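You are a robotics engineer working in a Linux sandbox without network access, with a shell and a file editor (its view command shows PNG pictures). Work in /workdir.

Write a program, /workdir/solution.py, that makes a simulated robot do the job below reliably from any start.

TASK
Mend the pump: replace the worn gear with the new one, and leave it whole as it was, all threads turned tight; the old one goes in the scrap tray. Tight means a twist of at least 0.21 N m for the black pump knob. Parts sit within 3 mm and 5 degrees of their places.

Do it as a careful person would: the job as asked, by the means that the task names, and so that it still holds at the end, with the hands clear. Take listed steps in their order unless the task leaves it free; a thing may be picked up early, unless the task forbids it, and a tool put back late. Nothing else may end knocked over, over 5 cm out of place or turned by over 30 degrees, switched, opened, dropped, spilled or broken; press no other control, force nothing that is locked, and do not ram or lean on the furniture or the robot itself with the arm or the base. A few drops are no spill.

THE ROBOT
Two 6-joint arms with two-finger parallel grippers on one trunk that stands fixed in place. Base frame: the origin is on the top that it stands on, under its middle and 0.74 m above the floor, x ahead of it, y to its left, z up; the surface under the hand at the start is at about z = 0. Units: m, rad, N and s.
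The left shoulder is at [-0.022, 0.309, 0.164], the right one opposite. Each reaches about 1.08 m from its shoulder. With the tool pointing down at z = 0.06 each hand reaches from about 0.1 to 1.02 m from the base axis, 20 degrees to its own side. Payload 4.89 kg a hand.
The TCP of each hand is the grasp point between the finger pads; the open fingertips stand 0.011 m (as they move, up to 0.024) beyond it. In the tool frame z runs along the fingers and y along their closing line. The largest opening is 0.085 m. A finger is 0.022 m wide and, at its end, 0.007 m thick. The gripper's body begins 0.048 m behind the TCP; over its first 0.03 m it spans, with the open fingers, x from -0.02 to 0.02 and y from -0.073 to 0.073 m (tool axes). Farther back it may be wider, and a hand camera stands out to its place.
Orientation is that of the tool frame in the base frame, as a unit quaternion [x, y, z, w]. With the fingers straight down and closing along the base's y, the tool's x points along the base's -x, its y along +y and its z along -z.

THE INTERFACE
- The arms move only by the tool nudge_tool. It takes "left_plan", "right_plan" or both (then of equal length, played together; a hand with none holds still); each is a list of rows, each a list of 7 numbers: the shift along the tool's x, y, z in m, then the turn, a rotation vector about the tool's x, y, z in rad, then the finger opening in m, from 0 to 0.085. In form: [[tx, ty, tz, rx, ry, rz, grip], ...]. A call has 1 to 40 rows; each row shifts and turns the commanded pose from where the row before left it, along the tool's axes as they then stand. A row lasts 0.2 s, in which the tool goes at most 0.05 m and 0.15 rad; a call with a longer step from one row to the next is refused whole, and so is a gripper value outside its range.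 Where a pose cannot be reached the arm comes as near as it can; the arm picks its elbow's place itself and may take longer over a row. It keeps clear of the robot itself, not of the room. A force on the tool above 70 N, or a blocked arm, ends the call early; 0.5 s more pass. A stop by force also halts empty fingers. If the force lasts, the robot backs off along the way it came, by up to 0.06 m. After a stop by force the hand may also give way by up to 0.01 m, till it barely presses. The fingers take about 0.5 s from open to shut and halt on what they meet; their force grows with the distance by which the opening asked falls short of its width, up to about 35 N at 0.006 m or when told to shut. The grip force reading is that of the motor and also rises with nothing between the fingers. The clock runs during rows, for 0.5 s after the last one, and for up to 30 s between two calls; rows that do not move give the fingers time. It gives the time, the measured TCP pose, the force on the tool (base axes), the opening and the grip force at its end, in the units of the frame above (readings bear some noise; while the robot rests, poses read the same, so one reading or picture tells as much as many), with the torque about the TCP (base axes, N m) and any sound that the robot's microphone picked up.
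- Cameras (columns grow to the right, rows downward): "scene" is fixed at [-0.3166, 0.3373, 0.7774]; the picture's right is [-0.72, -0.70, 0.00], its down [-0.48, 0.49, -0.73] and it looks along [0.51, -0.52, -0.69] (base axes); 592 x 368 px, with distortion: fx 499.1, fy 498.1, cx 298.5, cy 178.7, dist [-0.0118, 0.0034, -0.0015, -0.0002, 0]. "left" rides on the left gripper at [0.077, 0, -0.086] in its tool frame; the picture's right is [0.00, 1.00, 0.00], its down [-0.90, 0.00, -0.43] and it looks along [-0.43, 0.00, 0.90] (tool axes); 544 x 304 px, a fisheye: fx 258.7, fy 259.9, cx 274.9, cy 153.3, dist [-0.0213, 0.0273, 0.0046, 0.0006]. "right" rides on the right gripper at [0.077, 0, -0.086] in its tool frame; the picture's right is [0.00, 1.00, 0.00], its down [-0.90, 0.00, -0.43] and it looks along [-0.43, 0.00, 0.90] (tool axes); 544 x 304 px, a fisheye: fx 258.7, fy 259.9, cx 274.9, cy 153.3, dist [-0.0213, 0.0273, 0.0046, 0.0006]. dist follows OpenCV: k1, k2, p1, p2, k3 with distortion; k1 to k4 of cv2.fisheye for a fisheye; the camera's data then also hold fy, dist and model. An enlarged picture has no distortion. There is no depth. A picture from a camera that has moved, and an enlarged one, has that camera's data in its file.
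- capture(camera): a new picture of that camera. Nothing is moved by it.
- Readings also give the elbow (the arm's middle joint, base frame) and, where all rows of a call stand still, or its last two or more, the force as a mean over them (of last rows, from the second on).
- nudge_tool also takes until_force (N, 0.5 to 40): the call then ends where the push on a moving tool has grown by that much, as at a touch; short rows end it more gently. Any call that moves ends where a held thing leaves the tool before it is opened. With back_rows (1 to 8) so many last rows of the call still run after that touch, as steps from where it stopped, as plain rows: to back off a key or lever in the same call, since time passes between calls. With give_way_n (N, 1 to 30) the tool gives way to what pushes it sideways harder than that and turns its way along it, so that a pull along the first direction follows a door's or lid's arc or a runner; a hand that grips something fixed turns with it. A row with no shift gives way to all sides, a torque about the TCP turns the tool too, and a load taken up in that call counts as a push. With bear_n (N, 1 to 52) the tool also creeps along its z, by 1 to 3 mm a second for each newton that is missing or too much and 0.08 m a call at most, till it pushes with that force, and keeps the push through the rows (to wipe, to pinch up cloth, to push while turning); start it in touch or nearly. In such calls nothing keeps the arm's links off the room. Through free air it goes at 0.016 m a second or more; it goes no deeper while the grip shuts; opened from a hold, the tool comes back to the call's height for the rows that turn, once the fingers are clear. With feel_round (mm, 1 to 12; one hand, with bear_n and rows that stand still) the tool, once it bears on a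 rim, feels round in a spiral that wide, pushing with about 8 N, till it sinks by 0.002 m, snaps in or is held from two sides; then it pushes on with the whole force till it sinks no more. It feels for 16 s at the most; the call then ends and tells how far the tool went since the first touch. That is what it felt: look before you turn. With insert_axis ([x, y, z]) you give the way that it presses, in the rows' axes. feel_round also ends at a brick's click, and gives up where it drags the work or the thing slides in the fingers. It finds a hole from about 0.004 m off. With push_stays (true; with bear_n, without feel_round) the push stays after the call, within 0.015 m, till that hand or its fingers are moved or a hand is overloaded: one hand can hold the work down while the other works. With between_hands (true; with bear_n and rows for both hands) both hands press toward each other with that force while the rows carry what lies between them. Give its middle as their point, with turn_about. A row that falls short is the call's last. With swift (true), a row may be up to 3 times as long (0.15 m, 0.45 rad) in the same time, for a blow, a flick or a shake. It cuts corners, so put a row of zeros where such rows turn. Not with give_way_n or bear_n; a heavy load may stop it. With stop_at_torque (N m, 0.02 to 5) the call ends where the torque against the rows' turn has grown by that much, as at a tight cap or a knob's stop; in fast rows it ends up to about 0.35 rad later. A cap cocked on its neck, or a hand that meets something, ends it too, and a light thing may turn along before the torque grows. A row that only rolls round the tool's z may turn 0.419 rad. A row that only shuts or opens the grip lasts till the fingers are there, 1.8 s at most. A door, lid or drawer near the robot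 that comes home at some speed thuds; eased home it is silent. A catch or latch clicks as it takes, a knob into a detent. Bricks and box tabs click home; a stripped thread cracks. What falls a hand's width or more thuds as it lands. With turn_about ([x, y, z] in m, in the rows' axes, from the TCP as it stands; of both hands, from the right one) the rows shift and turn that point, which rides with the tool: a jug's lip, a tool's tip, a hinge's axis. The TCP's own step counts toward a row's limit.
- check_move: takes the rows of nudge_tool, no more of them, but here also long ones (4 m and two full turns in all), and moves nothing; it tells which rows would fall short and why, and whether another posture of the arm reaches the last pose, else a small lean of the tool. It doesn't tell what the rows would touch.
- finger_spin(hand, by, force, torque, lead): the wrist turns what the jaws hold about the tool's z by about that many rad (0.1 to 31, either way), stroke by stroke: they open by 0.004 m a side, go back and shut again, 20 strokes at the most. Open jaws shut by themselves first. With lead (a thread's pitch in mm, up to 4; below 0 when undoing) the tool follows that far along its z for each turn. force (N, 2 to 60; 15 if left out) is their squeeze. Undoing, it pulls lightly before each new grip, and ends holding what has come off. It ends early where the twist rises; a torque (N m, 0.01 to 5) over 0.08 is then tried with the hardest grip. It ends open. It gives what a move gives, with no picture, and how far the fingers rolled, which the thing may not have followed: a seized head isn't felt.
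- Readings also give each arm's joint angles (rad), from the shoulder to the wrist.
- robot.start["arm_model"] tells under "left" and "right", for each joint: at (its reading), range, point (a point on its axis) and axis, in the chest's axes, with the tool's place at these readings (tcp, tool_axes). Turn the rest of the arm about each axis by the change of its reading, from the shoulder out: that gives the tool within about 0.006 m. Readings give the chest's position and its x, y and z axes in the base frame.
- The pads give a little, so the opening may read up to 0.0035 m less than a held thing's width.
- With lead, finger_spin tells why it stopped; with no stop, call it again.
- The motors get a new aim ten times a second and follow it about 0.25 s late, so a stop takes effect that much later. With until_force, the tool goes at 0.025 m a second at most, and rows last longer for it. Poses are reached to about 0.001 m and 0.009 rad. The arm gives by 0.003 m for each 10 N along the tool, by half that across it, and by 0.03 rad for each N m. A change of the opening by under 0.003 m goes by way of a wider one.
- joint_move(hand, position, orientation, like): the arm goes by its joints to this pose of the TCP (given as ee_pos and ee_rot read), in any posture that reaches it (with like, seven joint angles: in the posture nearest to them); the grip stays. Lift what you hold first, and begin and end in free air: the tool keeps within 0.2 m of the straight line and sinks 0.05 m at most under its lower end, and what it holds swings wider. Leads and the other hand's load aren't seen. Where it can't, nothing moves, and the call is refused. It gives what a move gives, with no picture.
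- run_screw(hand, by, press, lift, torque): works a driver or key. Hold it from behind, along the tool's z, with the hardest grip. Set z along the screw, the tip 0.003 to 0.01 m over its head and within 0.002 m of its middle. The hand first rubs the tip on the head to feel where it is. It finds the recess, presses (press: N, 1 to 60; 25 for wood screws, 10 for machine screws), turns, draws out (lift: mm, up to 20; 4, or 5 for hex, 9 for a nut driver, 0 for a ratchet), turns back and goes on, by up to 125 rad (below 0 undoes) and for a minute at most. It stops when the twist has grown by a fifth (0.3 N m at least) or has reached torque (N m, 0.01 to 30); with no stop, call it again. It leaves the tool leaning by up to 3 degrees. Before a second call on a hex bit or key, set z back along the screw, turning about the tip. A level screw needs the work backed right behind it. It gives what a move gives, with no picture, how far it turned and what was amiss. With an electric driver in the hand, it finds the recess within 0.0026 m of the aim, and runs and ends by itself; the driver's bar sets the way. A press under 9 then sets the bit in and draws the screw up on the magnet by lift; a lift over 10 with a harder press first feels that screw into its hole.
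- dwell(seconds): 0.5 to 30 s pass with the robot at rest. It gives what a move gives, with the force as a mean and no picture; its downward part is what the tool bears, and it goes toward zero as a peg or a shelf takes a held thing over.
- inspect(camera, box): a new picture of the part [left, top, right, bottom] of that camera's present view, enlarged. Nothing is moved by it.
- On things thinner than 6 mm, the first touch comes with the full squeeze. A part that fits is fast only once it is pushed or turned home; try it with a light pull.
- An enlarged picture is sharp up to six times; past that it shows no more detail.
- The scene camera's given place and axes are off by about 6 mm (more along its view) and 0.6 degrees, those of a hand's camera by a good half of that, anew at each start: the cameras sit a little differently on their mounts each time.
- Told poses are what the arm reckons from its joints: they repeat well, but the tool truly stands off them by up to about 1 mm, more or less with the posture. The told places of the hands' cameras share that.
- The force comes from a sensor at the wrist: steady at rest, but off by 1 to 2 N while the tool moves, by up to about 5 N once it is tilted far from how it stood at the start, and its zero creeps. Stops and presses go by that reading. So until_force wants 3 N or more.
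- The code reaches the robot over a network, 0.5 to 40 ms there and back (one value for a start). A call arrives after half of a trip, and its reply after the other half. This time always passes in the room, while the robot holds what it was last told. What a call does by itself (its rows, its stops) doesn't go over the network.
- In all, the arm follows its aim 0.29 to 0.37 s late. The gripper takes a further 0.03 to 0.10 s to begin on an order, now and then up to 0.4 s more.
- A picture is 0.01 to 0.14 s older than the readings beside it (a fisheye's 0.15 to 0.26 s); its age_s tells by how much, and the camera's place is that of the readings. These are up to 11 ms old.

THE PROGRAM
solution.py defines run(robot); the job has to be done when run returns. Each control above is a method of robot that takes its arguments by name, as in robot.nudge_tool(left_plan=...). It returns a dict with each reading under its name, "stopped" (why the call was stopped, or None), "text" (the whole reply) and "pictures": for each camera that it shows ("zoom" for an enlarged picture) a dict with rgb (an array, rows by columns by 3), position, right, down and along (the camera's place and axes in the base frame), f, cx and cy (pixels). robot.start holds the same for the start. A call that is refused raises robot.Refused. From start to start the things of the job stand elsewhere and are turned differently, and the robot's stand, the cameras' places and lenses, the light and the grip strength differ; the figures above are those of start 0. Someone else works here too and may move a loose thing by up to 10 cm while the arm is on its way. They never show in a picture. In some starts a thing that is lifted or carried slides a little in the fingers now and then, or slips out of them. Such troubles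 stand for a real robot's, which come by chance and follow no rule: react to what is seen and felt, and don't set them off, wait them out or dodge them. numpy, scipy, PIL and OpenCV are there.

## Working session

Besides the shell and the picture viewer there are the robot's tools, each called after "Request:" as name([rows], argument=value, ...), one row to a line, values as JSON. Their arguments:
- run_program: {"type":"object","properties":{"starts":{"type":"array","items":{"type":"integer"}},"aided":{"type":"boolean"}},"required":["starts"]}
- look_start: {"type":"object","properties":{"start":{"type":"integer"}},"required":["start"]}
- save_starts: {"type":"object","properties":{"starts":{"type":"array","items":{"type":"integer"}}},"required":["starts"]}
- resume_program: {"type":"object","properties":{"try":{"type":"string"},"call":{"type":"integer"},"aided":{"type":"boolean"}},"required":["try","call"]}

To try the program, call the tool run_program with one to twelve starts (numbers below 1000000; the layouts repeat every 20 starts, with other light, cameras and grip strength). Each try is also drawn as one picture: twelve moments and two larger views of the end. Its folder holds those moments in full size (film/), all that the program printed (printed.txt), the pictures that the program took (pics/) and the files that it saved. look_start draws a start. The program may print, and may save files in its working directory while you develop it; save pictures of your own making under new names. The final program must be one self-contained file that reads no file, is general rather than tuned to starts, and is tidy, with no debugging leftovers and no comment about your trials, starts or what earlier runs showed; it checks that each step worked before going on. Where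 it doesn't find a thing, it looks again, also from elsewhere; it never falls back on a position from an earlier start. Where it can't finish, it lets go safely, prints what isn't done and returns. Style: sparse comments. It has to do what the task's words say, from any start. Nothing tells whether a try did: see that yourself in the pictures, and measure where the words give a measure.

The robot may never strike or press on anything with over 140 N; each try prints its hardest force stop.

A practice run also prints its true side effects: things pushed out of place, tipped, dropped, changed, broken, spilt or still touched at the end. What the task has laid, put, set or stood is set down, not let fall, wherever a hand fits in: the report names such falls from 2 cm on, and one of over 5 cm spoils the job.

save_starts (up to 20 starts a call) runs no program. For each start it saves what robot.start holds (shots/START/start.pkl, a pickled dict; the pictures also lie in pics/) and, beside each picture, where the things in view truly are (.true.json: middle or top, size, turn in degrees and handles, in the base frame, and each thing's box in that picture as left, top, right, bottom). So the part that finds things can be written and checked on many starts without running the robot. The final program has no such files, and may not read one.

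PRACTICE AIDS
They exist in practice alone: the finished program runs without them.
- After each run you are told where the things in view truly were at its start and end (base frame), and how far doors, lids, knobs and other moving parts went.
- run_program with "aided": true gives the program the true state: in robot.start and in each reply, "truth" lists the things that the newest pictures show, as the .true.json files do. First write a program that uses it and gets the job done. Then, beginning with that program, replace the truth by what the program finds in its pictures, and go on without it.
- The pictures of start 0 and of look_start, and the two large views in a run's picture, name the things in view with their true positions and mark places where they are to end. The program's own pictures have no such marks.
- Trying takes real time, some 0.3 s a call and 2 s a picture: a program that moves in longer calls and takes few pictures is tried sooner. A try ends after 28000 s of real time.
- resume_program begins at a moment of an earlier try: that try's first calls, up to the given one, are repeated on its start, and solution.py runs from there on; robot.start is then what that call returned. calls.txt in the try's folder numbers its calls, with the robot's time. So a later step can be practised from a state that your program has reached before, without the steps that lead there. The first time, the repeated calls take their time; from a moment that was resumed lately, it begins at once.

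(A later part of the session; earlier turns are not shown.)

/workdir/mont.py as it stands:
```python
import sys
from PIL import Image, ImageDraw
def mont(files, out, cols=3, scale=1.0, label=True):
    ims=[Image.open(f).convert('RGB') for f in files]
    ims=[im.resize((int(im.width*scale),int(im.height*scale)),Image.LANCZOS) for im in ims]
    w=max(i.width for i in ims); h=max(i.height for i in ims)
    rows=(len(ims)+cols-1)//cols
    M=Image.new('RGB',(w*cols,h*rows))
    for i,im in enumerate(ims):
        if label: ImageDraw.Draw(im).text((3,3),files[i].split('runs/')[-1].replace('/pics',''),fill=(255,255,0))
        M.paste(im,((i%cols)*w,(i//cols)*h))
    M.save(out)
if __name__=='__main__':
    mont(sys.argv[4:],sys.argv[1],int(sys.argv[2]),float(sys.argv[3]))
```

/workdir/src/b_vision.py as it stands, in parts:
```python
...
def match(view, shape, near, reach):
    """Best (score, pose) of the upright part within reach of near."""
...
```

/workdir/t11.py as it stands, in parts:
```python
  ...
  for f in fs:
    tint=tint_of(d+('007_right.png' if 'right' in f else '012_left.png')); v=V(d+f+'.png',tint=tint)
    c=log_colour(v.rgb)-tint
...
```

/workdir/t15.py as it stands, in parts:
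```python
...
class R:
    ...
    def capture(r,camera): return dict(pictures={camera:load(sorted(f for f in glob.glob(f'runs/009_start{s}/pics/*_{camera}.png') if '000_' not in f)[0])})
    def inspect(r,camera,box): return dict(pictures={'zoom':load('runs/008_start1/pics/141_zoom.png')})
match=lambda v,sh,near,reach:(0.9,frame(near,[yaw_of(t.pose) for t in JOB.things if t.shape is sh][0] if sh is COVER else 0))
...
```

Request:
run_program(starts=[72,73,74,75,76,77,78,79,80,81,85,86])

```text
start 72: the program ran to its end; ended at 557 s after 292 calls; force stops 0; side effects: none; picture: runs/028_start72/film.png
truly, at the start (base frame, m): new gear middle [0.169, -0.278, 0.018], turned -114.0 degrees; white pump cover middle [0.28, -0.12, 0.058], turned -90.0 degrees; black pump knob middle [0.28, -0.069, 0.082], turned -90.0 degrees; black pump knob middle [0.28, -0.171, 0.082], turned -90.0 degrees; scrap tray top [0.28, 0.15, 0.004], turned -87.0 degrees; leaflet middle [0.505, -0.048, 0.133], turned -104.0 degrees; grease carton middle [0.61, 0.31, 0.02], turned -82.0 degrees
truly, at the end (base frame, m): new gear middle [0.28, -0.136, 0.048], turned -72.0 degrees; white pump cover middle [0.28, -0.12, 0.058], turned -90.0 degrees; black pump knob middle [0.28, -0.069, 0.081], turned 47.0 degrees; black pump knob middle [0.28, -0.171, 0.081], turned 48.0 degrees; worn gear middle [0.284, 0.145, 0.022], turned -72.0 degrees; scrap tray top [0.28, 0.15, 0.004], turned -87.0 degrees; leaflet middle [0.505, -0.048, 0.133], turned -104.0 degrees; scrap tray middle [0.28, 0.15, 0.014], turned -87.0 degrees
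The pump is mended.

start 73: the program ran to its end; ended at 702 s after 357 calls; force stops 0; side effects: none; picture: runs/028_start73/film.png
truly, at the start (base frame, m): new gear middle [0.186, 0.133, 0.018], turned 172.0 degrees; white pump cover middle [0.28, 0.08, 0.058], turned -90.0 degrees; black pump knob middle [0.28, 0.131, 0.082], turned -90.0 degrees; black pump knob middle [0.28, 0.029, 0.082], turned -90.0 degrees; scrap tray top [0.28, 0.35, 0.004], turned -87.0 degrees; leaflet middle [0.564, 0.191, 0.133], turned -83.0 degrees; grease carton middle [0.61, 0.51, 0.02], turned -82.0 degrees; scrap tray middle [0.28, 0.35, 0.014], turned -87.0 degrees
truly, at the end (base frame, m): new gear middle [0.28, 0.064, 0.048], turned 180.0 degrees; white pump cover middle [0.28, 0.08, 0.058], turned -90.0 degrees; black pump knob middle [0.28, 0.131, 0.081], turned 167.0 degrees; black pump knob middle [0.28, 0.029, 0.081], turned 92.0 degrees; worn gear middle [0.278, 0.348, 0.022], turned -72.0 degrees; scrap tray top [0.28, 0.35, 0.004], turned -87.0 degrees; leaflet middle [0.564, 0.191, 0.133], turned -83.0 degrees; scrap tray middle [0.28, 0.35, 0.014], turned -87.0 degrees
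The pump is mended.

start 74: the program ran to its end; ended at 620 s after 324 calls; force stops 0; side effects: none; picture: runs/028_start74/film.png
truly, at the start (base frame, m): new gear middle [0.19, -0.051, 0.018], turned 46.0 degrees; white pump cover middle [0.18, 0.08, 0.058], turned -90.0 degrees; black pump knob middle [0.18, 0.131, 0.082], turned -90.0 degrees; black pump knob middle [0.18, 0.029, 0.082], turned -90.0 degrees; scrap tray top [0.18, 0.35, 0.004], turned -87.0 degrees; grease carton middle [0.51, 0.51, 0.02], turned -82.0 degrees; scrap tray middle [0.18, 0.35, 0.014], turned -87.0 degrees
truly, at the end (base frame, m): white pump cover middle [0.181, 0.08, 0.058], turned -90.0 degrees; black pump knob middle [0.18, 0.131, 0.081], turned -44.0 degrees; black pump knob middle [0.18, 0.029, 0.081], turned 45.0 degrees; worn gear middle [0.186, 0.349, 0.022], turned -63.0 degrees; scrap tray top [0.18, 0.35, 0.004], turned -87.0 degrees; leaflet middle [0.396, 0.138, 0.133], turned -82.0 degrees; scrap tray middle [0.18, 0.35, 0.014], turned -87.0 degrees
The pump is mended.

start 75: the program ran to its end; ended at 608 s after 317 calls; force stops 0; side effects: none; picture: runs/028_start75/film.png
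truly, at the start (base frame, m): new gear middle [0.186, -0.201, 0.018], turned -5.0 degrees; white pump cover middle [0.18, 0.03, 0.058], turned -90.0 degrees; black pump knob middle [0.18, 0.081, 0.082], turned -90.0 degrees; black pump knob middle [0.18, -0.021, 0.082], turned -90.0 degrees; scrap tray top [0.18, 0.3, 0.004], turned -87.0 degrees; grease carton middle [0.51, 0.46, 0.02], turned -82.0 degrees; leaflet middle [0.369, 0.094, 0.133], turned -95.0 degrees; scrap tray middle [0.18, 0.3, 0.014], turned -87.0 degrees
truly, at the end (base frame, m): new gear middle [0.18, 0.014, 0.048], turned 72.0 degrees; white pump cover middle [0.18, 0.03, 0.058], turned -90.0 degrees; black pump knob middle [0.18, 0.081, 0.081], turned -41.0 degrees; black pump knob middle [0.18, -0.021, 0.081], turned 5.0 degrees; worn gear middle [0.183, 0.295, 0.022], turned -112.0 degrees; scrap tray top [0.18, 0.3, 0.004], turned -87.0 degrees; leaflet middle [0.369, 0.094, 0.133], turned -95.0 degrees; scrap tray middle [0.18, 0.3, 0.014], turned -87.0 degrees
The pump is mended.

start 76: the program ran to its end; ended at 672 s after 351 calls; force stops 0; side effects: none; picture: runs/028_start76/film.png
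truly, at the start (base frame, m): new gear middle [0.105, -0.262, 0.018], turned -103.0 degrees; white pump cover middle [0.13, -0.07, 0.058], turned -90.0 degrees; black pump knob middle [0.13, -0.019, 0.082], turned -90.0 degrees; black pump knob middle [0.13, -0.121, 0.082], turned -90.0 degrees; scrap tray top [0.13, 0.2, 0.004], turned -87.0 degrees; leaflet middle [0.427, -0.139, 0.133], turned -80.0 degrees; grease carton middle [0.46, 0.36, 0.02], turned -82.0 degrees
truly, at the end (base frame, m): steel drive gear middle [0.13, -0.054, 0.048], turned -90.0 degrees; white pump cover middle [0.13, -0.069, 0.058], turned -90.0 degrees; black pump knob middle [0.13, -0.019, 0.081], turned 94.0 degrees; black pump knob middle [0.13, -0.121, 0.081], turned 47.0 degrees; worn gear middle [0.128, 0.199, 0.022], turned -72.0 degrees; scrap tray top [0.13, 0.2, 0.004], turned -87.0 degrees; leaflet middle [0.427, -0.139, 0.133], turned -80.0 degrees; scrap tray middle [0.13, 0.2, 0.014], turned -87.0 degrees
The pump is mended.

start 77: the program ran to its end; ended at 601 s after 307 calls; force stops 0; side effects: none; picture: runs/028_start77/film.png
truly, at the start (base frame, m): new gear middle [0.134, -0.151, 0.018], turned 104.0 degrees; white pump cover middle [0.23, -0.07, 0.058], turned -90.0 degrees; black pump knob middle [0.23, -0.019, 0.082], turned -90.0 degrees; black pump knob middle [0.23, -0.121, 0.082], turned -90.0 degrees; scrap tray top [0.23, 0.2, 0.004], turned -87.0 degrees; leaflet middle [0.491, -0.082, 0.133], turned -90.0 degrees; scrap tray middle [0.23, 0.2, 0.014], turned -87.0 degrees; grease carton middle [0.56, 0.36, 0.02], turned -82.0 degrees
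truly, at the end (base frame, m): new gear middle [0.23, -0.086, 0.048], turned 0.0 degrees; white pump cover middle [0.23, -0.07, 0.058], turned -90.0 degrees; black pump knob middle [0.23, -0.019, 0.081], turned 49.0 degrees; black pump knob middle [0.23, -0.121, 0.081], turned 93.0 degrees; worn gear middle [0.228, 0.197, 0.022], turned -72.0 degrees; scrap tray top [0.23, 0.2, 0.004], turned -87.0 degrees; leaflet middle [0.491, -0.082, 0.133], turned -90.0 degrees; scrap tray middle [0.23, 0.2, 0.014], turned -87.0 degrees
The pump is mended.

start 78: the program ran to its end; ended at 552 s after 275 calls; force stops 0; side effects: none; picture: runs/028_start78/film.png
truly, at the start (base frame, m): new gear middle [0.285, -0.284, 0.018], turned -171.0 degrees; white pump cover middle [0.23, -0.12, 0.058], turned -90.0 degrees; black pump knob middle [0.23, -0.069, 0.082], turned -90.0 degrees; black pump knob middle [0.23, -0.171, 0.082], turned -90.0 degrees; scrap tray top [0.23, 0.15, 0.004], turned -87.0 degrees; leaflet middle [0.504, -0.109, 0.133], turned -89.0 degrees; scrap tray middle [0.23, 0.15, 0.014], turned -87.0 degrees
truly, at the end (base frame, m): new gear middle [0.23, -0.136, 0.048], turned -180.0 degrees; white pump cover middle [0.23, -0.12, 0.058], turned -90.0 degrees; black pump knob middle [0.23, -0.069, 0.081], turned 53.0 degrees; black pump knob middle [0.23, -0.171, 0.081], turned 46.0 degrees; worn gear middle [0.23, 0.147, 0.022], turned -72.0 degrees; scrap tray top [0.23, 0.15, 0.004], turned -87.0 degrees; leaflet middle [0.504, -0.109, 0.133], turned -89.0 degrees; scrap tray middle [0.23, 0.15, 0.014], turned -87.0 degrees
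The pump is mended.

start 79: the program ran to its end; ended at 605 s after 305 calls; force stops 0; side effects: none; picture: runs/028_start79/film.png
truly, at the start (base frame, m): new gear middle [0.251, -0.108, 0.018], turned 75.0 degrees; white pump cover middle [0.23, 0.08, 0.058], turned -90.0 degrees; black pump knob middle [0.23, 0.131, 0.082], turned -90.0 degrees; black pump knob middle [0.23, 0.029, 0.082], turned -90.0 degrees; scrap tray top [0.23, 0.35, 0.004], turned -87.0 degrees; leaflet middle [0.432, 0.024, 0.133], turned -89.0 degrees; grease carton middle [0.56, 0.51, 0.02], turned -82.0 degrees
truly, at the end (base frame, m): steel drive gear middle [0.23, 0.096, 0.048], turned -90.0 degrees; new gear middle [0.23, 0.064, 0.048], turned -180.0 degrees; white pump cover middle [0.23, 0.08, 0.058], turned -91.0 degrees; black pump knob middle [0.23, 0.131, 0.081], turned 47.0 degrees; black pump knob middle [0.23, 0.029, 0.081], turned -39.0 degrees; worn gear middle [0.233, 0.344, 0.022], turned -72.0 degrees; scrap tray top [0.23, 0.35, 0.004], turned -87.0 degrees; leaflet middle [0.432, 0.024, 0.133], turned -89.0 degrees; scrap tray middle [0.23, 0.35, 0.014], turned -87.0 degrees
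The pump is mended.

start 80: the program ran to its end; ended at 576 s after 294 calls; force stops 0; side effects: none; picture: runs/028_start80/film.png
truly, at the start (base frame, m): new gear middle [0.193, -0.345, 0.018], turned 46.0 degrees; white pump cover middle [0.23, -0.12, 0.058], turned -90.0 degrees; black pump knob middle [0.23, -0.069, 0.082], turned -90.0 degrees; black pump knob middle [0.23, -0.171, 0.082], turned -90.0 degrees; scrap tray top [0.23, 0.15, 0.004], turned -87.0 degrees; leaflet middle [0.416, -0.117, 0.133], turned -90.0 degrees; scrap tray middle [0.23, 0.15, 0.014], turned -87.0 degrees; grease carton middle [0.56, 0.31, 0.02], turned -82.0 degrees
truly, at the end (base frame, m): new gear middle [0.23, -0.136, 0.048], turned 72.0 degrees; white pump cover middle [0.23, -0.12, 0.058], turned -90.0 degrees; black pump knob middle [0.23, -0.069, 0.081], turned -40.0 degrees; black pump knob middle [0.23, -0.171, 0.081], turned 2.0 degrees; worn gear middle [0.231, 0.152, 0.022], turned -76.0 degrees; scrap tray top [0.23, 0.15, 0.004], turned -87.0 degrees; leaflet middle [0.416, -0.117, 0.133], turned -90.0 degrees; scrap tray middle [0.23, 0.15, 0.014], turned -87.0 degrees
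The pump is mended.

start 81: the program ran to its end; ended at 540 s after 275 calls; force stops 0; side effects: none; picture: runs/028_start81/film.png
truly, at the start (base frame, m): new gear middle [0.224, -0.227, 0.018], turned -68.0 degrees; white pump cover middle [0.23, -0.02, 0.058], turned -90.0 degrees; black pump knob middle [0.23, 0.031, 0.082], turned -90.0 degrees; black pump knob middle [0.23, -0.071, 0.082], turned -90.0 degrees; scrap tray top [0.23, 0.25, 0.004], turned -87.0 degrees; leaflet middle [0.455, -0.152, 0.133], turned -101.0 degrees; grease carton middle [0.56, 0.41, 0.02], turned -82.0 degrees; scrap tray middle [0.23, 0.25, 0.014], turned -87.0 degrees
truly, at the end (base frame, m): new gear middle [0.23, -0.036, 0.048], turned -72.0 degrees; white pump cover middle [0.23, -0.02, 0.058], turned -90.0 degrees; black pump knob middle [0.23, 0.031, 0.081], turned 48.0 degrees; black pump knob middle [0.23, -0.071, 0.081], turned 96.0 degrees; worn gear middle [0.227, 0.245, 0.022], turned -72.0 degrees; scrap tray top [0.23, 0.25, 0.004], turned -87.0 degrees; leaflet middle [0.455, -0.152, 0.133], turned -101.0 degrees; scrap tray middle [0.23, 0.25, 0.014], turned -87.0 degrees
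The pump is mended.

start 85: the program ran to its end; ended at 692 s after 451 calls; force stops 0; side effects: none; picture: runs/028_start85/film.png
truly, at the start (base frame, m): new gear middle [0.222, -0.271, 0.018], turned -138.0 degrees; white pump cover middle [0.18, -0.02, 0.058], turned -90.0 degrees; black pump knob middle [0.18, 0.031, 0.082], turned -90.0 degrees; black pump knob middle [0.18, -0.071, 0.082], turned -90.0 degrees; scrap tray top [0.18, 0.25, 0.004], turned -87.0 degrees; leaflet middle [0.421, 0.088, 0.133], turned -83.0 degrees; grease carton middle [0.51, 0.41, 0.02], turned -82.0 degrees
truly, at the end (base frame, m): steel drive gear middle [0.18, -0.004, 0.048], turned -90.0 degrees; white pump cover middle [0.18, -0.02, 0.058], turned -90.0 degrees; black pump knob middle [0.18, 0.031, 0.081], turned 47.0 degrees; black pump knob middle [0.18, -0.071, 0.081], turned 50.0 degrees; worn gear middle [0.182, 0.248, 0.022], turned -83.0 degrees; scrap tray top [0.18, 0.25, 0.004], turned -87.0 degrees; leaflet middle [0.421, 0.088, 0.133], turned -83.0 degrees; scrap tray middle [0.18, 0.25, 0.014], turned -87.0 degrees
The pump is mended.

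start 86: the program ran to its end; ended at 598 s after 318 calls; force stops 0; side effects: none; picture: runs/028_start86/film.png
truly, at the start (base frame, m): new gear middle [0.258, -0.205, 0.018], turned -94.0 degrees; white pump cover middle [0.18, -0.02, 0.058], turned -90.0 degrees; black pump knob middle [0.18, 0.031, 0.082], turned -90.0 degrees; black pump knob middle [0.18, -0.071, 0.082], turned -90.0 degrees; scrap tray top [0.18, 0.25, 0.004], turned -87.0 degrees; leaflet middle [0.486, -0.032, 0.133], turned -84.0 degrees; grease carton middle [0.51, 0.41, 0.02], turned -82.0 degrees
truly, at the end (base frame, m): steel drive gear middle [0.18, -0.004, 0.048], turned -90.0 degrees; new gear middle [0.18, -0.036, 0.048], turned 0.0 degrees; white pump cover middle [0.18, -0.021, 0.058], turned -90.0 degrees; black pump knob middle [0.18, 0.031, 0.081], turned 47.0 degrees; black pump knob middle [0.18, -0.071, 0.081], turned 49.0 degrees; worn gear middle [0.181, 0.247, 0.022], turned -72.0 degrees; scrap tray top [0.18, 0.25, 0.004], turned -87.0 degrees; leaflet middle [0.486, -0.032, 0.133], turned -84.0 degrees; scrap tray middle [0.18, 0.25, 0.014], turned -87.0 degrees
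The pump is mended.
```

```bash
cd /workdir && cmp solution.py old/final_a.py && cmp solution.py runs/028_start72/solution.py && echo "solution.py = tested final"; for d in runs/022_start* runs/028_start*; do echo "$(basename $d) $(ls $d/pics | grep png | sed -n '11,$p' | sed 's/_zoom.png/z/; s/_right.png/R/; s/_left.png/L/' | tr '\n' ' ')"; done | cut -c1-190
```

```text
solution.py = tested final
022_start60 159z 174R 177z 197z 205z 213z 216z 225z 234z 242z 286z 294z 338z 339z 
022_start61 161z 175R 180z 188z 196z 199z 208z 215z 224z 268z 276z 320z 321z 
022_start62 159z 174R 177z 186z 193z 196z 205z 213z 221z 266z 274z 316z 317z 
022_start63 157z 172R 241z 258z 266z 274z 277z 286z 293z 302z 346z 354z 400z 401z 
022_start64 155z 169R 217z 233z 242z 249z 253z 261z 269z 277z 323z 331z 375z 376z 
022_start65 157z 175R 178R 200z 215L 268z 284z 292z 300z 303z 312z 319z 328z 372z 381z 424z 425z 
022_start66 158z 174R 177R 196z 209R 212R 215z 219z 222z 225z 231z 256L 263z 271z 278z 282z 290z 298z 306z 349z 358z 400z 401z 
022_start67 160z 174R 177z 186z 193z 197z 205z 213z 222z 267z 276z 320z 321z 
022_start68 160z 174R 178z 186z 194z 197z 206z 213z 222z 267z 275z 318z 319z 
022_start69 160z 174R 178z 186z 194z 197z 206z 213z 222z 266z 274z 317z 318z 
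022_start70 160z 174R 177z 186z 194z 197z 206z 213z 222z 265z 273z 316z 317z 
022_start71 147R 150R 153z 156z 160z 163z 180z 194R 198z 206z 214z 217z 226z 233z 242z 285z 294z 336z 337z 
028_start72 160z 174R 177z 194z 202z 210z 213z 222z 229z 238z 281z 290z 333z 334z 
028_start73 145R 149R 153z 156z 160z 163z 180z 194R 197z 206z 214z 217z 225z 233z 241z 285z 289z 292z 295z 313z 317z 320z 323z 341z 344z 348z 351z 354z 362z 404z 405z 
028_start74 163z 182R 185R 201z 219L 225z 234z 245z 248z 257z 264z 273z 318z 326z 370z 371z 
028_start75 156z 172R 175R 184z 211L 219z 228z 235z 238z 247z 254z 263z 308z 317z 360z 361z 
028_start76 155R 158R 161z 166z 170z 173z 190z 206R 209R 216z 229L 240z 256z 264z 272z 275z 283z 292z 301z 345z 353z 396z 397z 
028_start77 160z 174R 178z 187R 191R 194z 200z 204z 207z 211z 219z 227z 230z 239z 246z 255z 298z 307z 351z 352z 
028_start78 161z 175R 179z 187z 195z 198z 207z 214z 223z 267z 276z 318z 319z 
028_start79 159z 176R 179R 187z 200L 207z 215z 223z 226z 234z 245z 253z 297z 306z 350z 351z 
028_start80 158z 173R 176z 197z 205z 213z 216z 225z 232z 241z 286z 294z 338z 339z 
028_start81 158z 172R 176z 184z 192z 195z 204z 211z 220z 265z 274z 317z 318z 
028_start85 158z 175R 178R 198z 213L 266z 277R 280R 284z 287z 290z 343z 359z 368z 375z 378z 387z 394z 403z 446z 454z 498z 499z 
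028_start86 162z 180R 183R 203z 216L 223z 232z 239z 243z 251z 259z 267z 311z 320z 363z 364z 
```

```bash
cd /workdir && python - <<'EOF'
from mont import mont
import glob, os
from PIL import Image
os.makedirs('/tmp/th',exist_ok=True)
for s in (73,74,76,77,85):
    out=[]
    for x in sorted(glob.glob(f'runs/028_start{s}/pics/*.png'))[10:]:
        im=Image.open(x); im.thumbnail((200,150)); p=f'/tmp/th/{s}_{x.split("/")[-1]}'; im.save(p); out.append(p)
    mont(out,f'/tmp/m{s}.png',8,1.0)
def stack(ss,o):
    ims=[Image.open(f'/tmp/m{s}.png') for s in ss]
    M=Image.new('RGB',(max(i.width for i in ims),sum(i.height+8 for i in ims)),'white'); y=0
    for i in ims: M.paste(i,(0,y)); y+=i.height+8
    M.save(o)
stack((74,76,85),'/tmp/ma.png'); stack((73,77),'/tmp/mb.png')
EOF
```

```text
(no output)
```

View /tmp/ma.png

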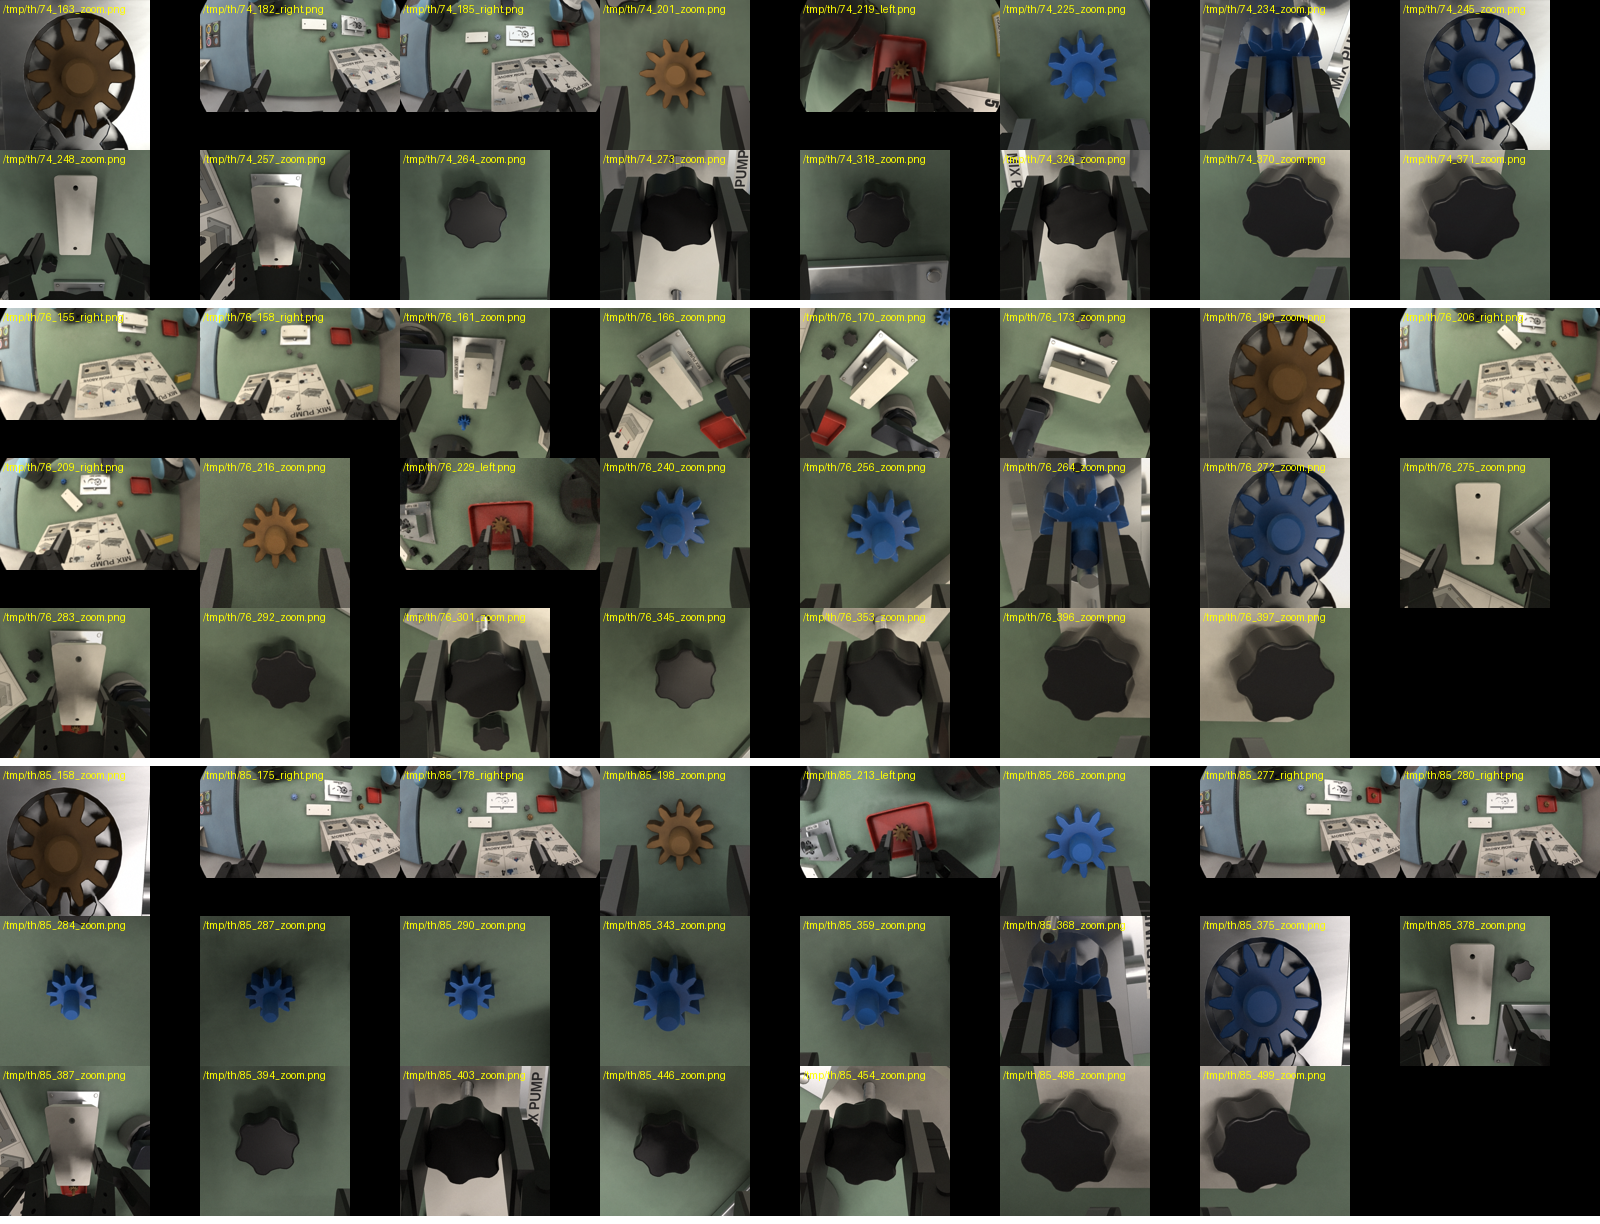

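View /tmp/mb.png

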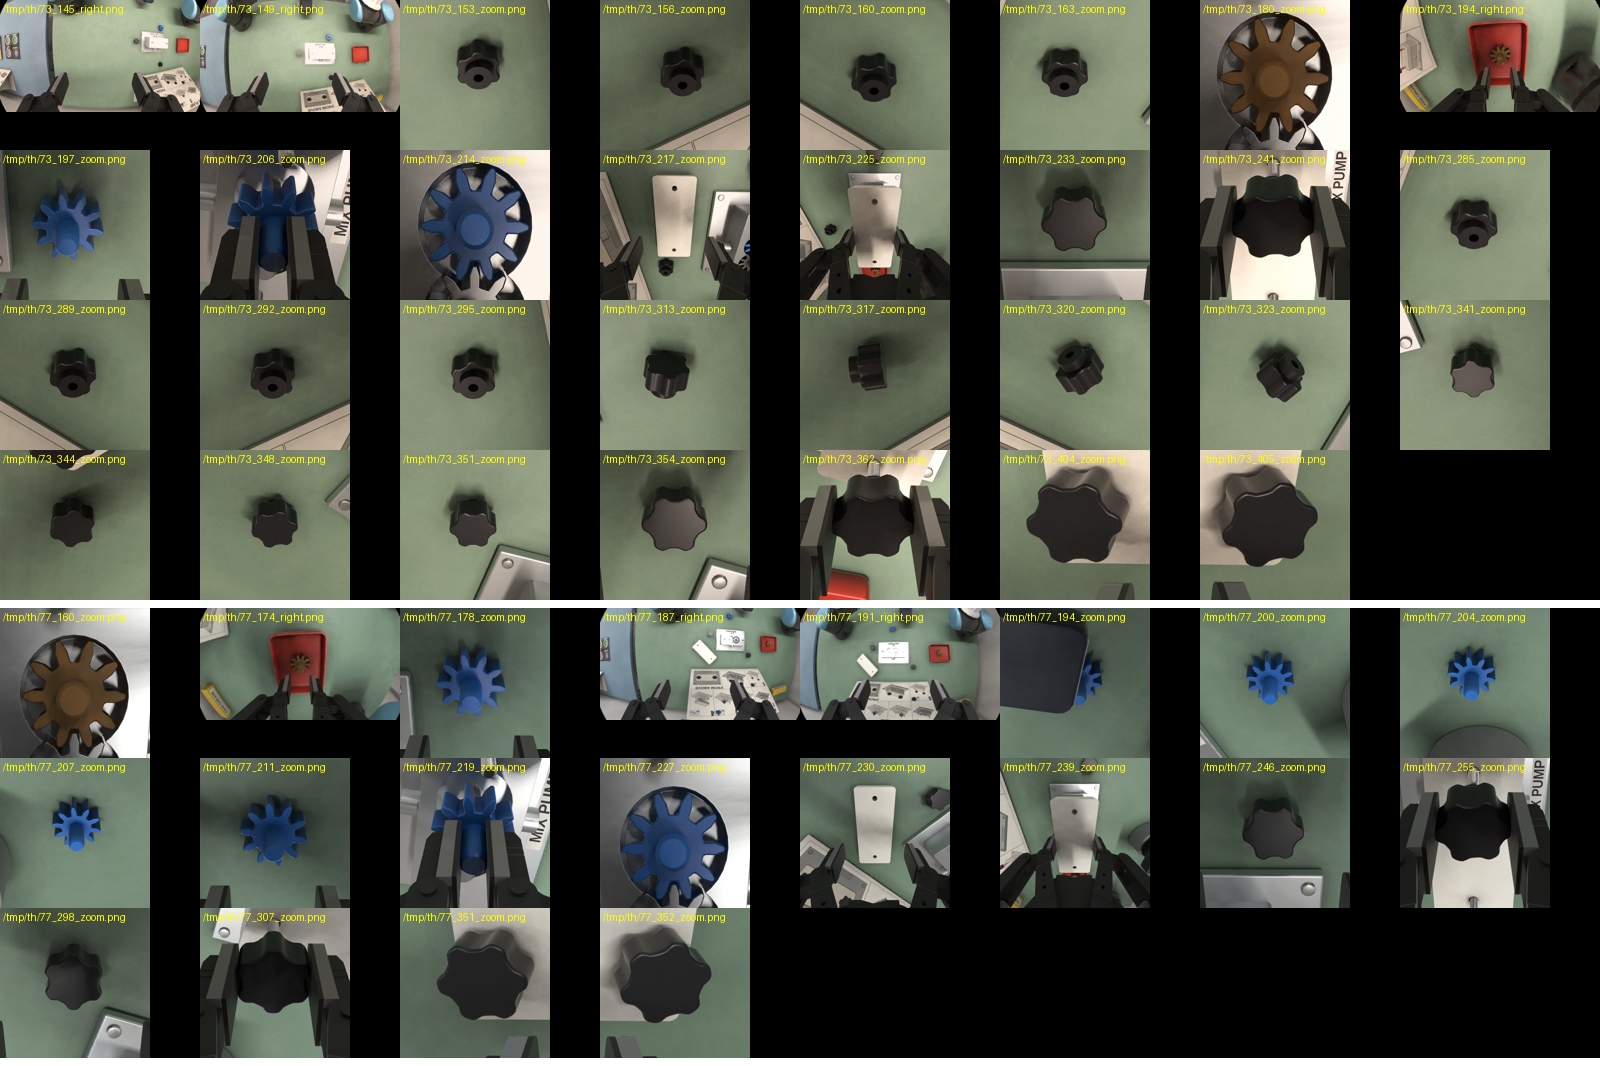

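```bash
cd /workdir && python - <<'EOF'
import re
for d,nth in (('022_start66',5),('022_start71',3),('028_start73',3),('028_start76',3),('028_start77',4),('028_start85',6),('028_start78',3)):
    rows=[l.split() for l in open(f'runs/{d}/calls.txt') if re.match(r'\d+ ',l)]
    caps=[i for i,r in enumerate(rows) if r[3]=='capture']; i=caps[nth]
    a,b=(i,i+12) if d.endswith('78') else (i-17,i+1)
    print(d,' '.join('%s%.1f'%({'nudge_tool':'N','check_move':'c','inspect':'I','capture':'CAP'}[rows[k][3]],float(rows[k][1])-float(rows[k-1][1])) for k in range(a,b)))
EOF
ls runs/028_start77/film
```

```text
022_start66 c0.1 c0.1 c0.4 c0.2 N4.4 I0.0 N1.2 N2.3 N1.2 N1.0 N1.1 N1.6 N2.3 c0.0 N3.9 c0.0 N2.7 CAP0.0
022_start71 N1.7 N3.8 N1.5 N4.5 N1.1 N1.2 N3.7 N1.5 N1.3 c0.3 N3.7 N1.3 N1.8 N1.4 N1.0 c0.0 N7.1 CAP0.1
028_start73 N1.0 N1.1 N3.6 N1.4 N5.1 N1.0 N1.0 N3.6 N1.5 N1.2 c0.3 N3.5 N1.3 N1.4 c0.1 N7.0 N1.2 CAP0.0
028_start76 N8.6 N2.8 N1.2 N2.4 N1.0 N1.4 c0.1 N7.2 N1.0 N2.2 N1.3 N1.6 N2.3 N1.2 N1.4 c0.1 N4.4 CAP0.0
028_start77 c0.1 N5.4 N2.5 N1.0 N1.7 CAP0.0 c0.2 N3.2 I0.0 N1.3 N2.2 N1.3 N1.0 N1.0 N1.5 c0.0 N4.5 CAP0.0
028_start85 c0.1 c0.1 c0.1 c0.9 c0.1 c0.1 N4.5 I0.0 N1.2 N2.3 N1.3 N1.1 N1.0 N1.7 N2.7 c0.1 N2.8 CAP0.0
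028_start78 CAP0.0 c0.2 N4.5 I0.0 N1.3 N2.5 N1.3 N1.0 N1.3 c0.1 N4.6 I0.0
00_0s.png
01_25s.png
02_62s.png
03_87s.png
04_115s.png
05_148s.png
06_195s.png
07_243s.png
08_302s.png
09_377s.png
10_497s.png
11_601s.png
```

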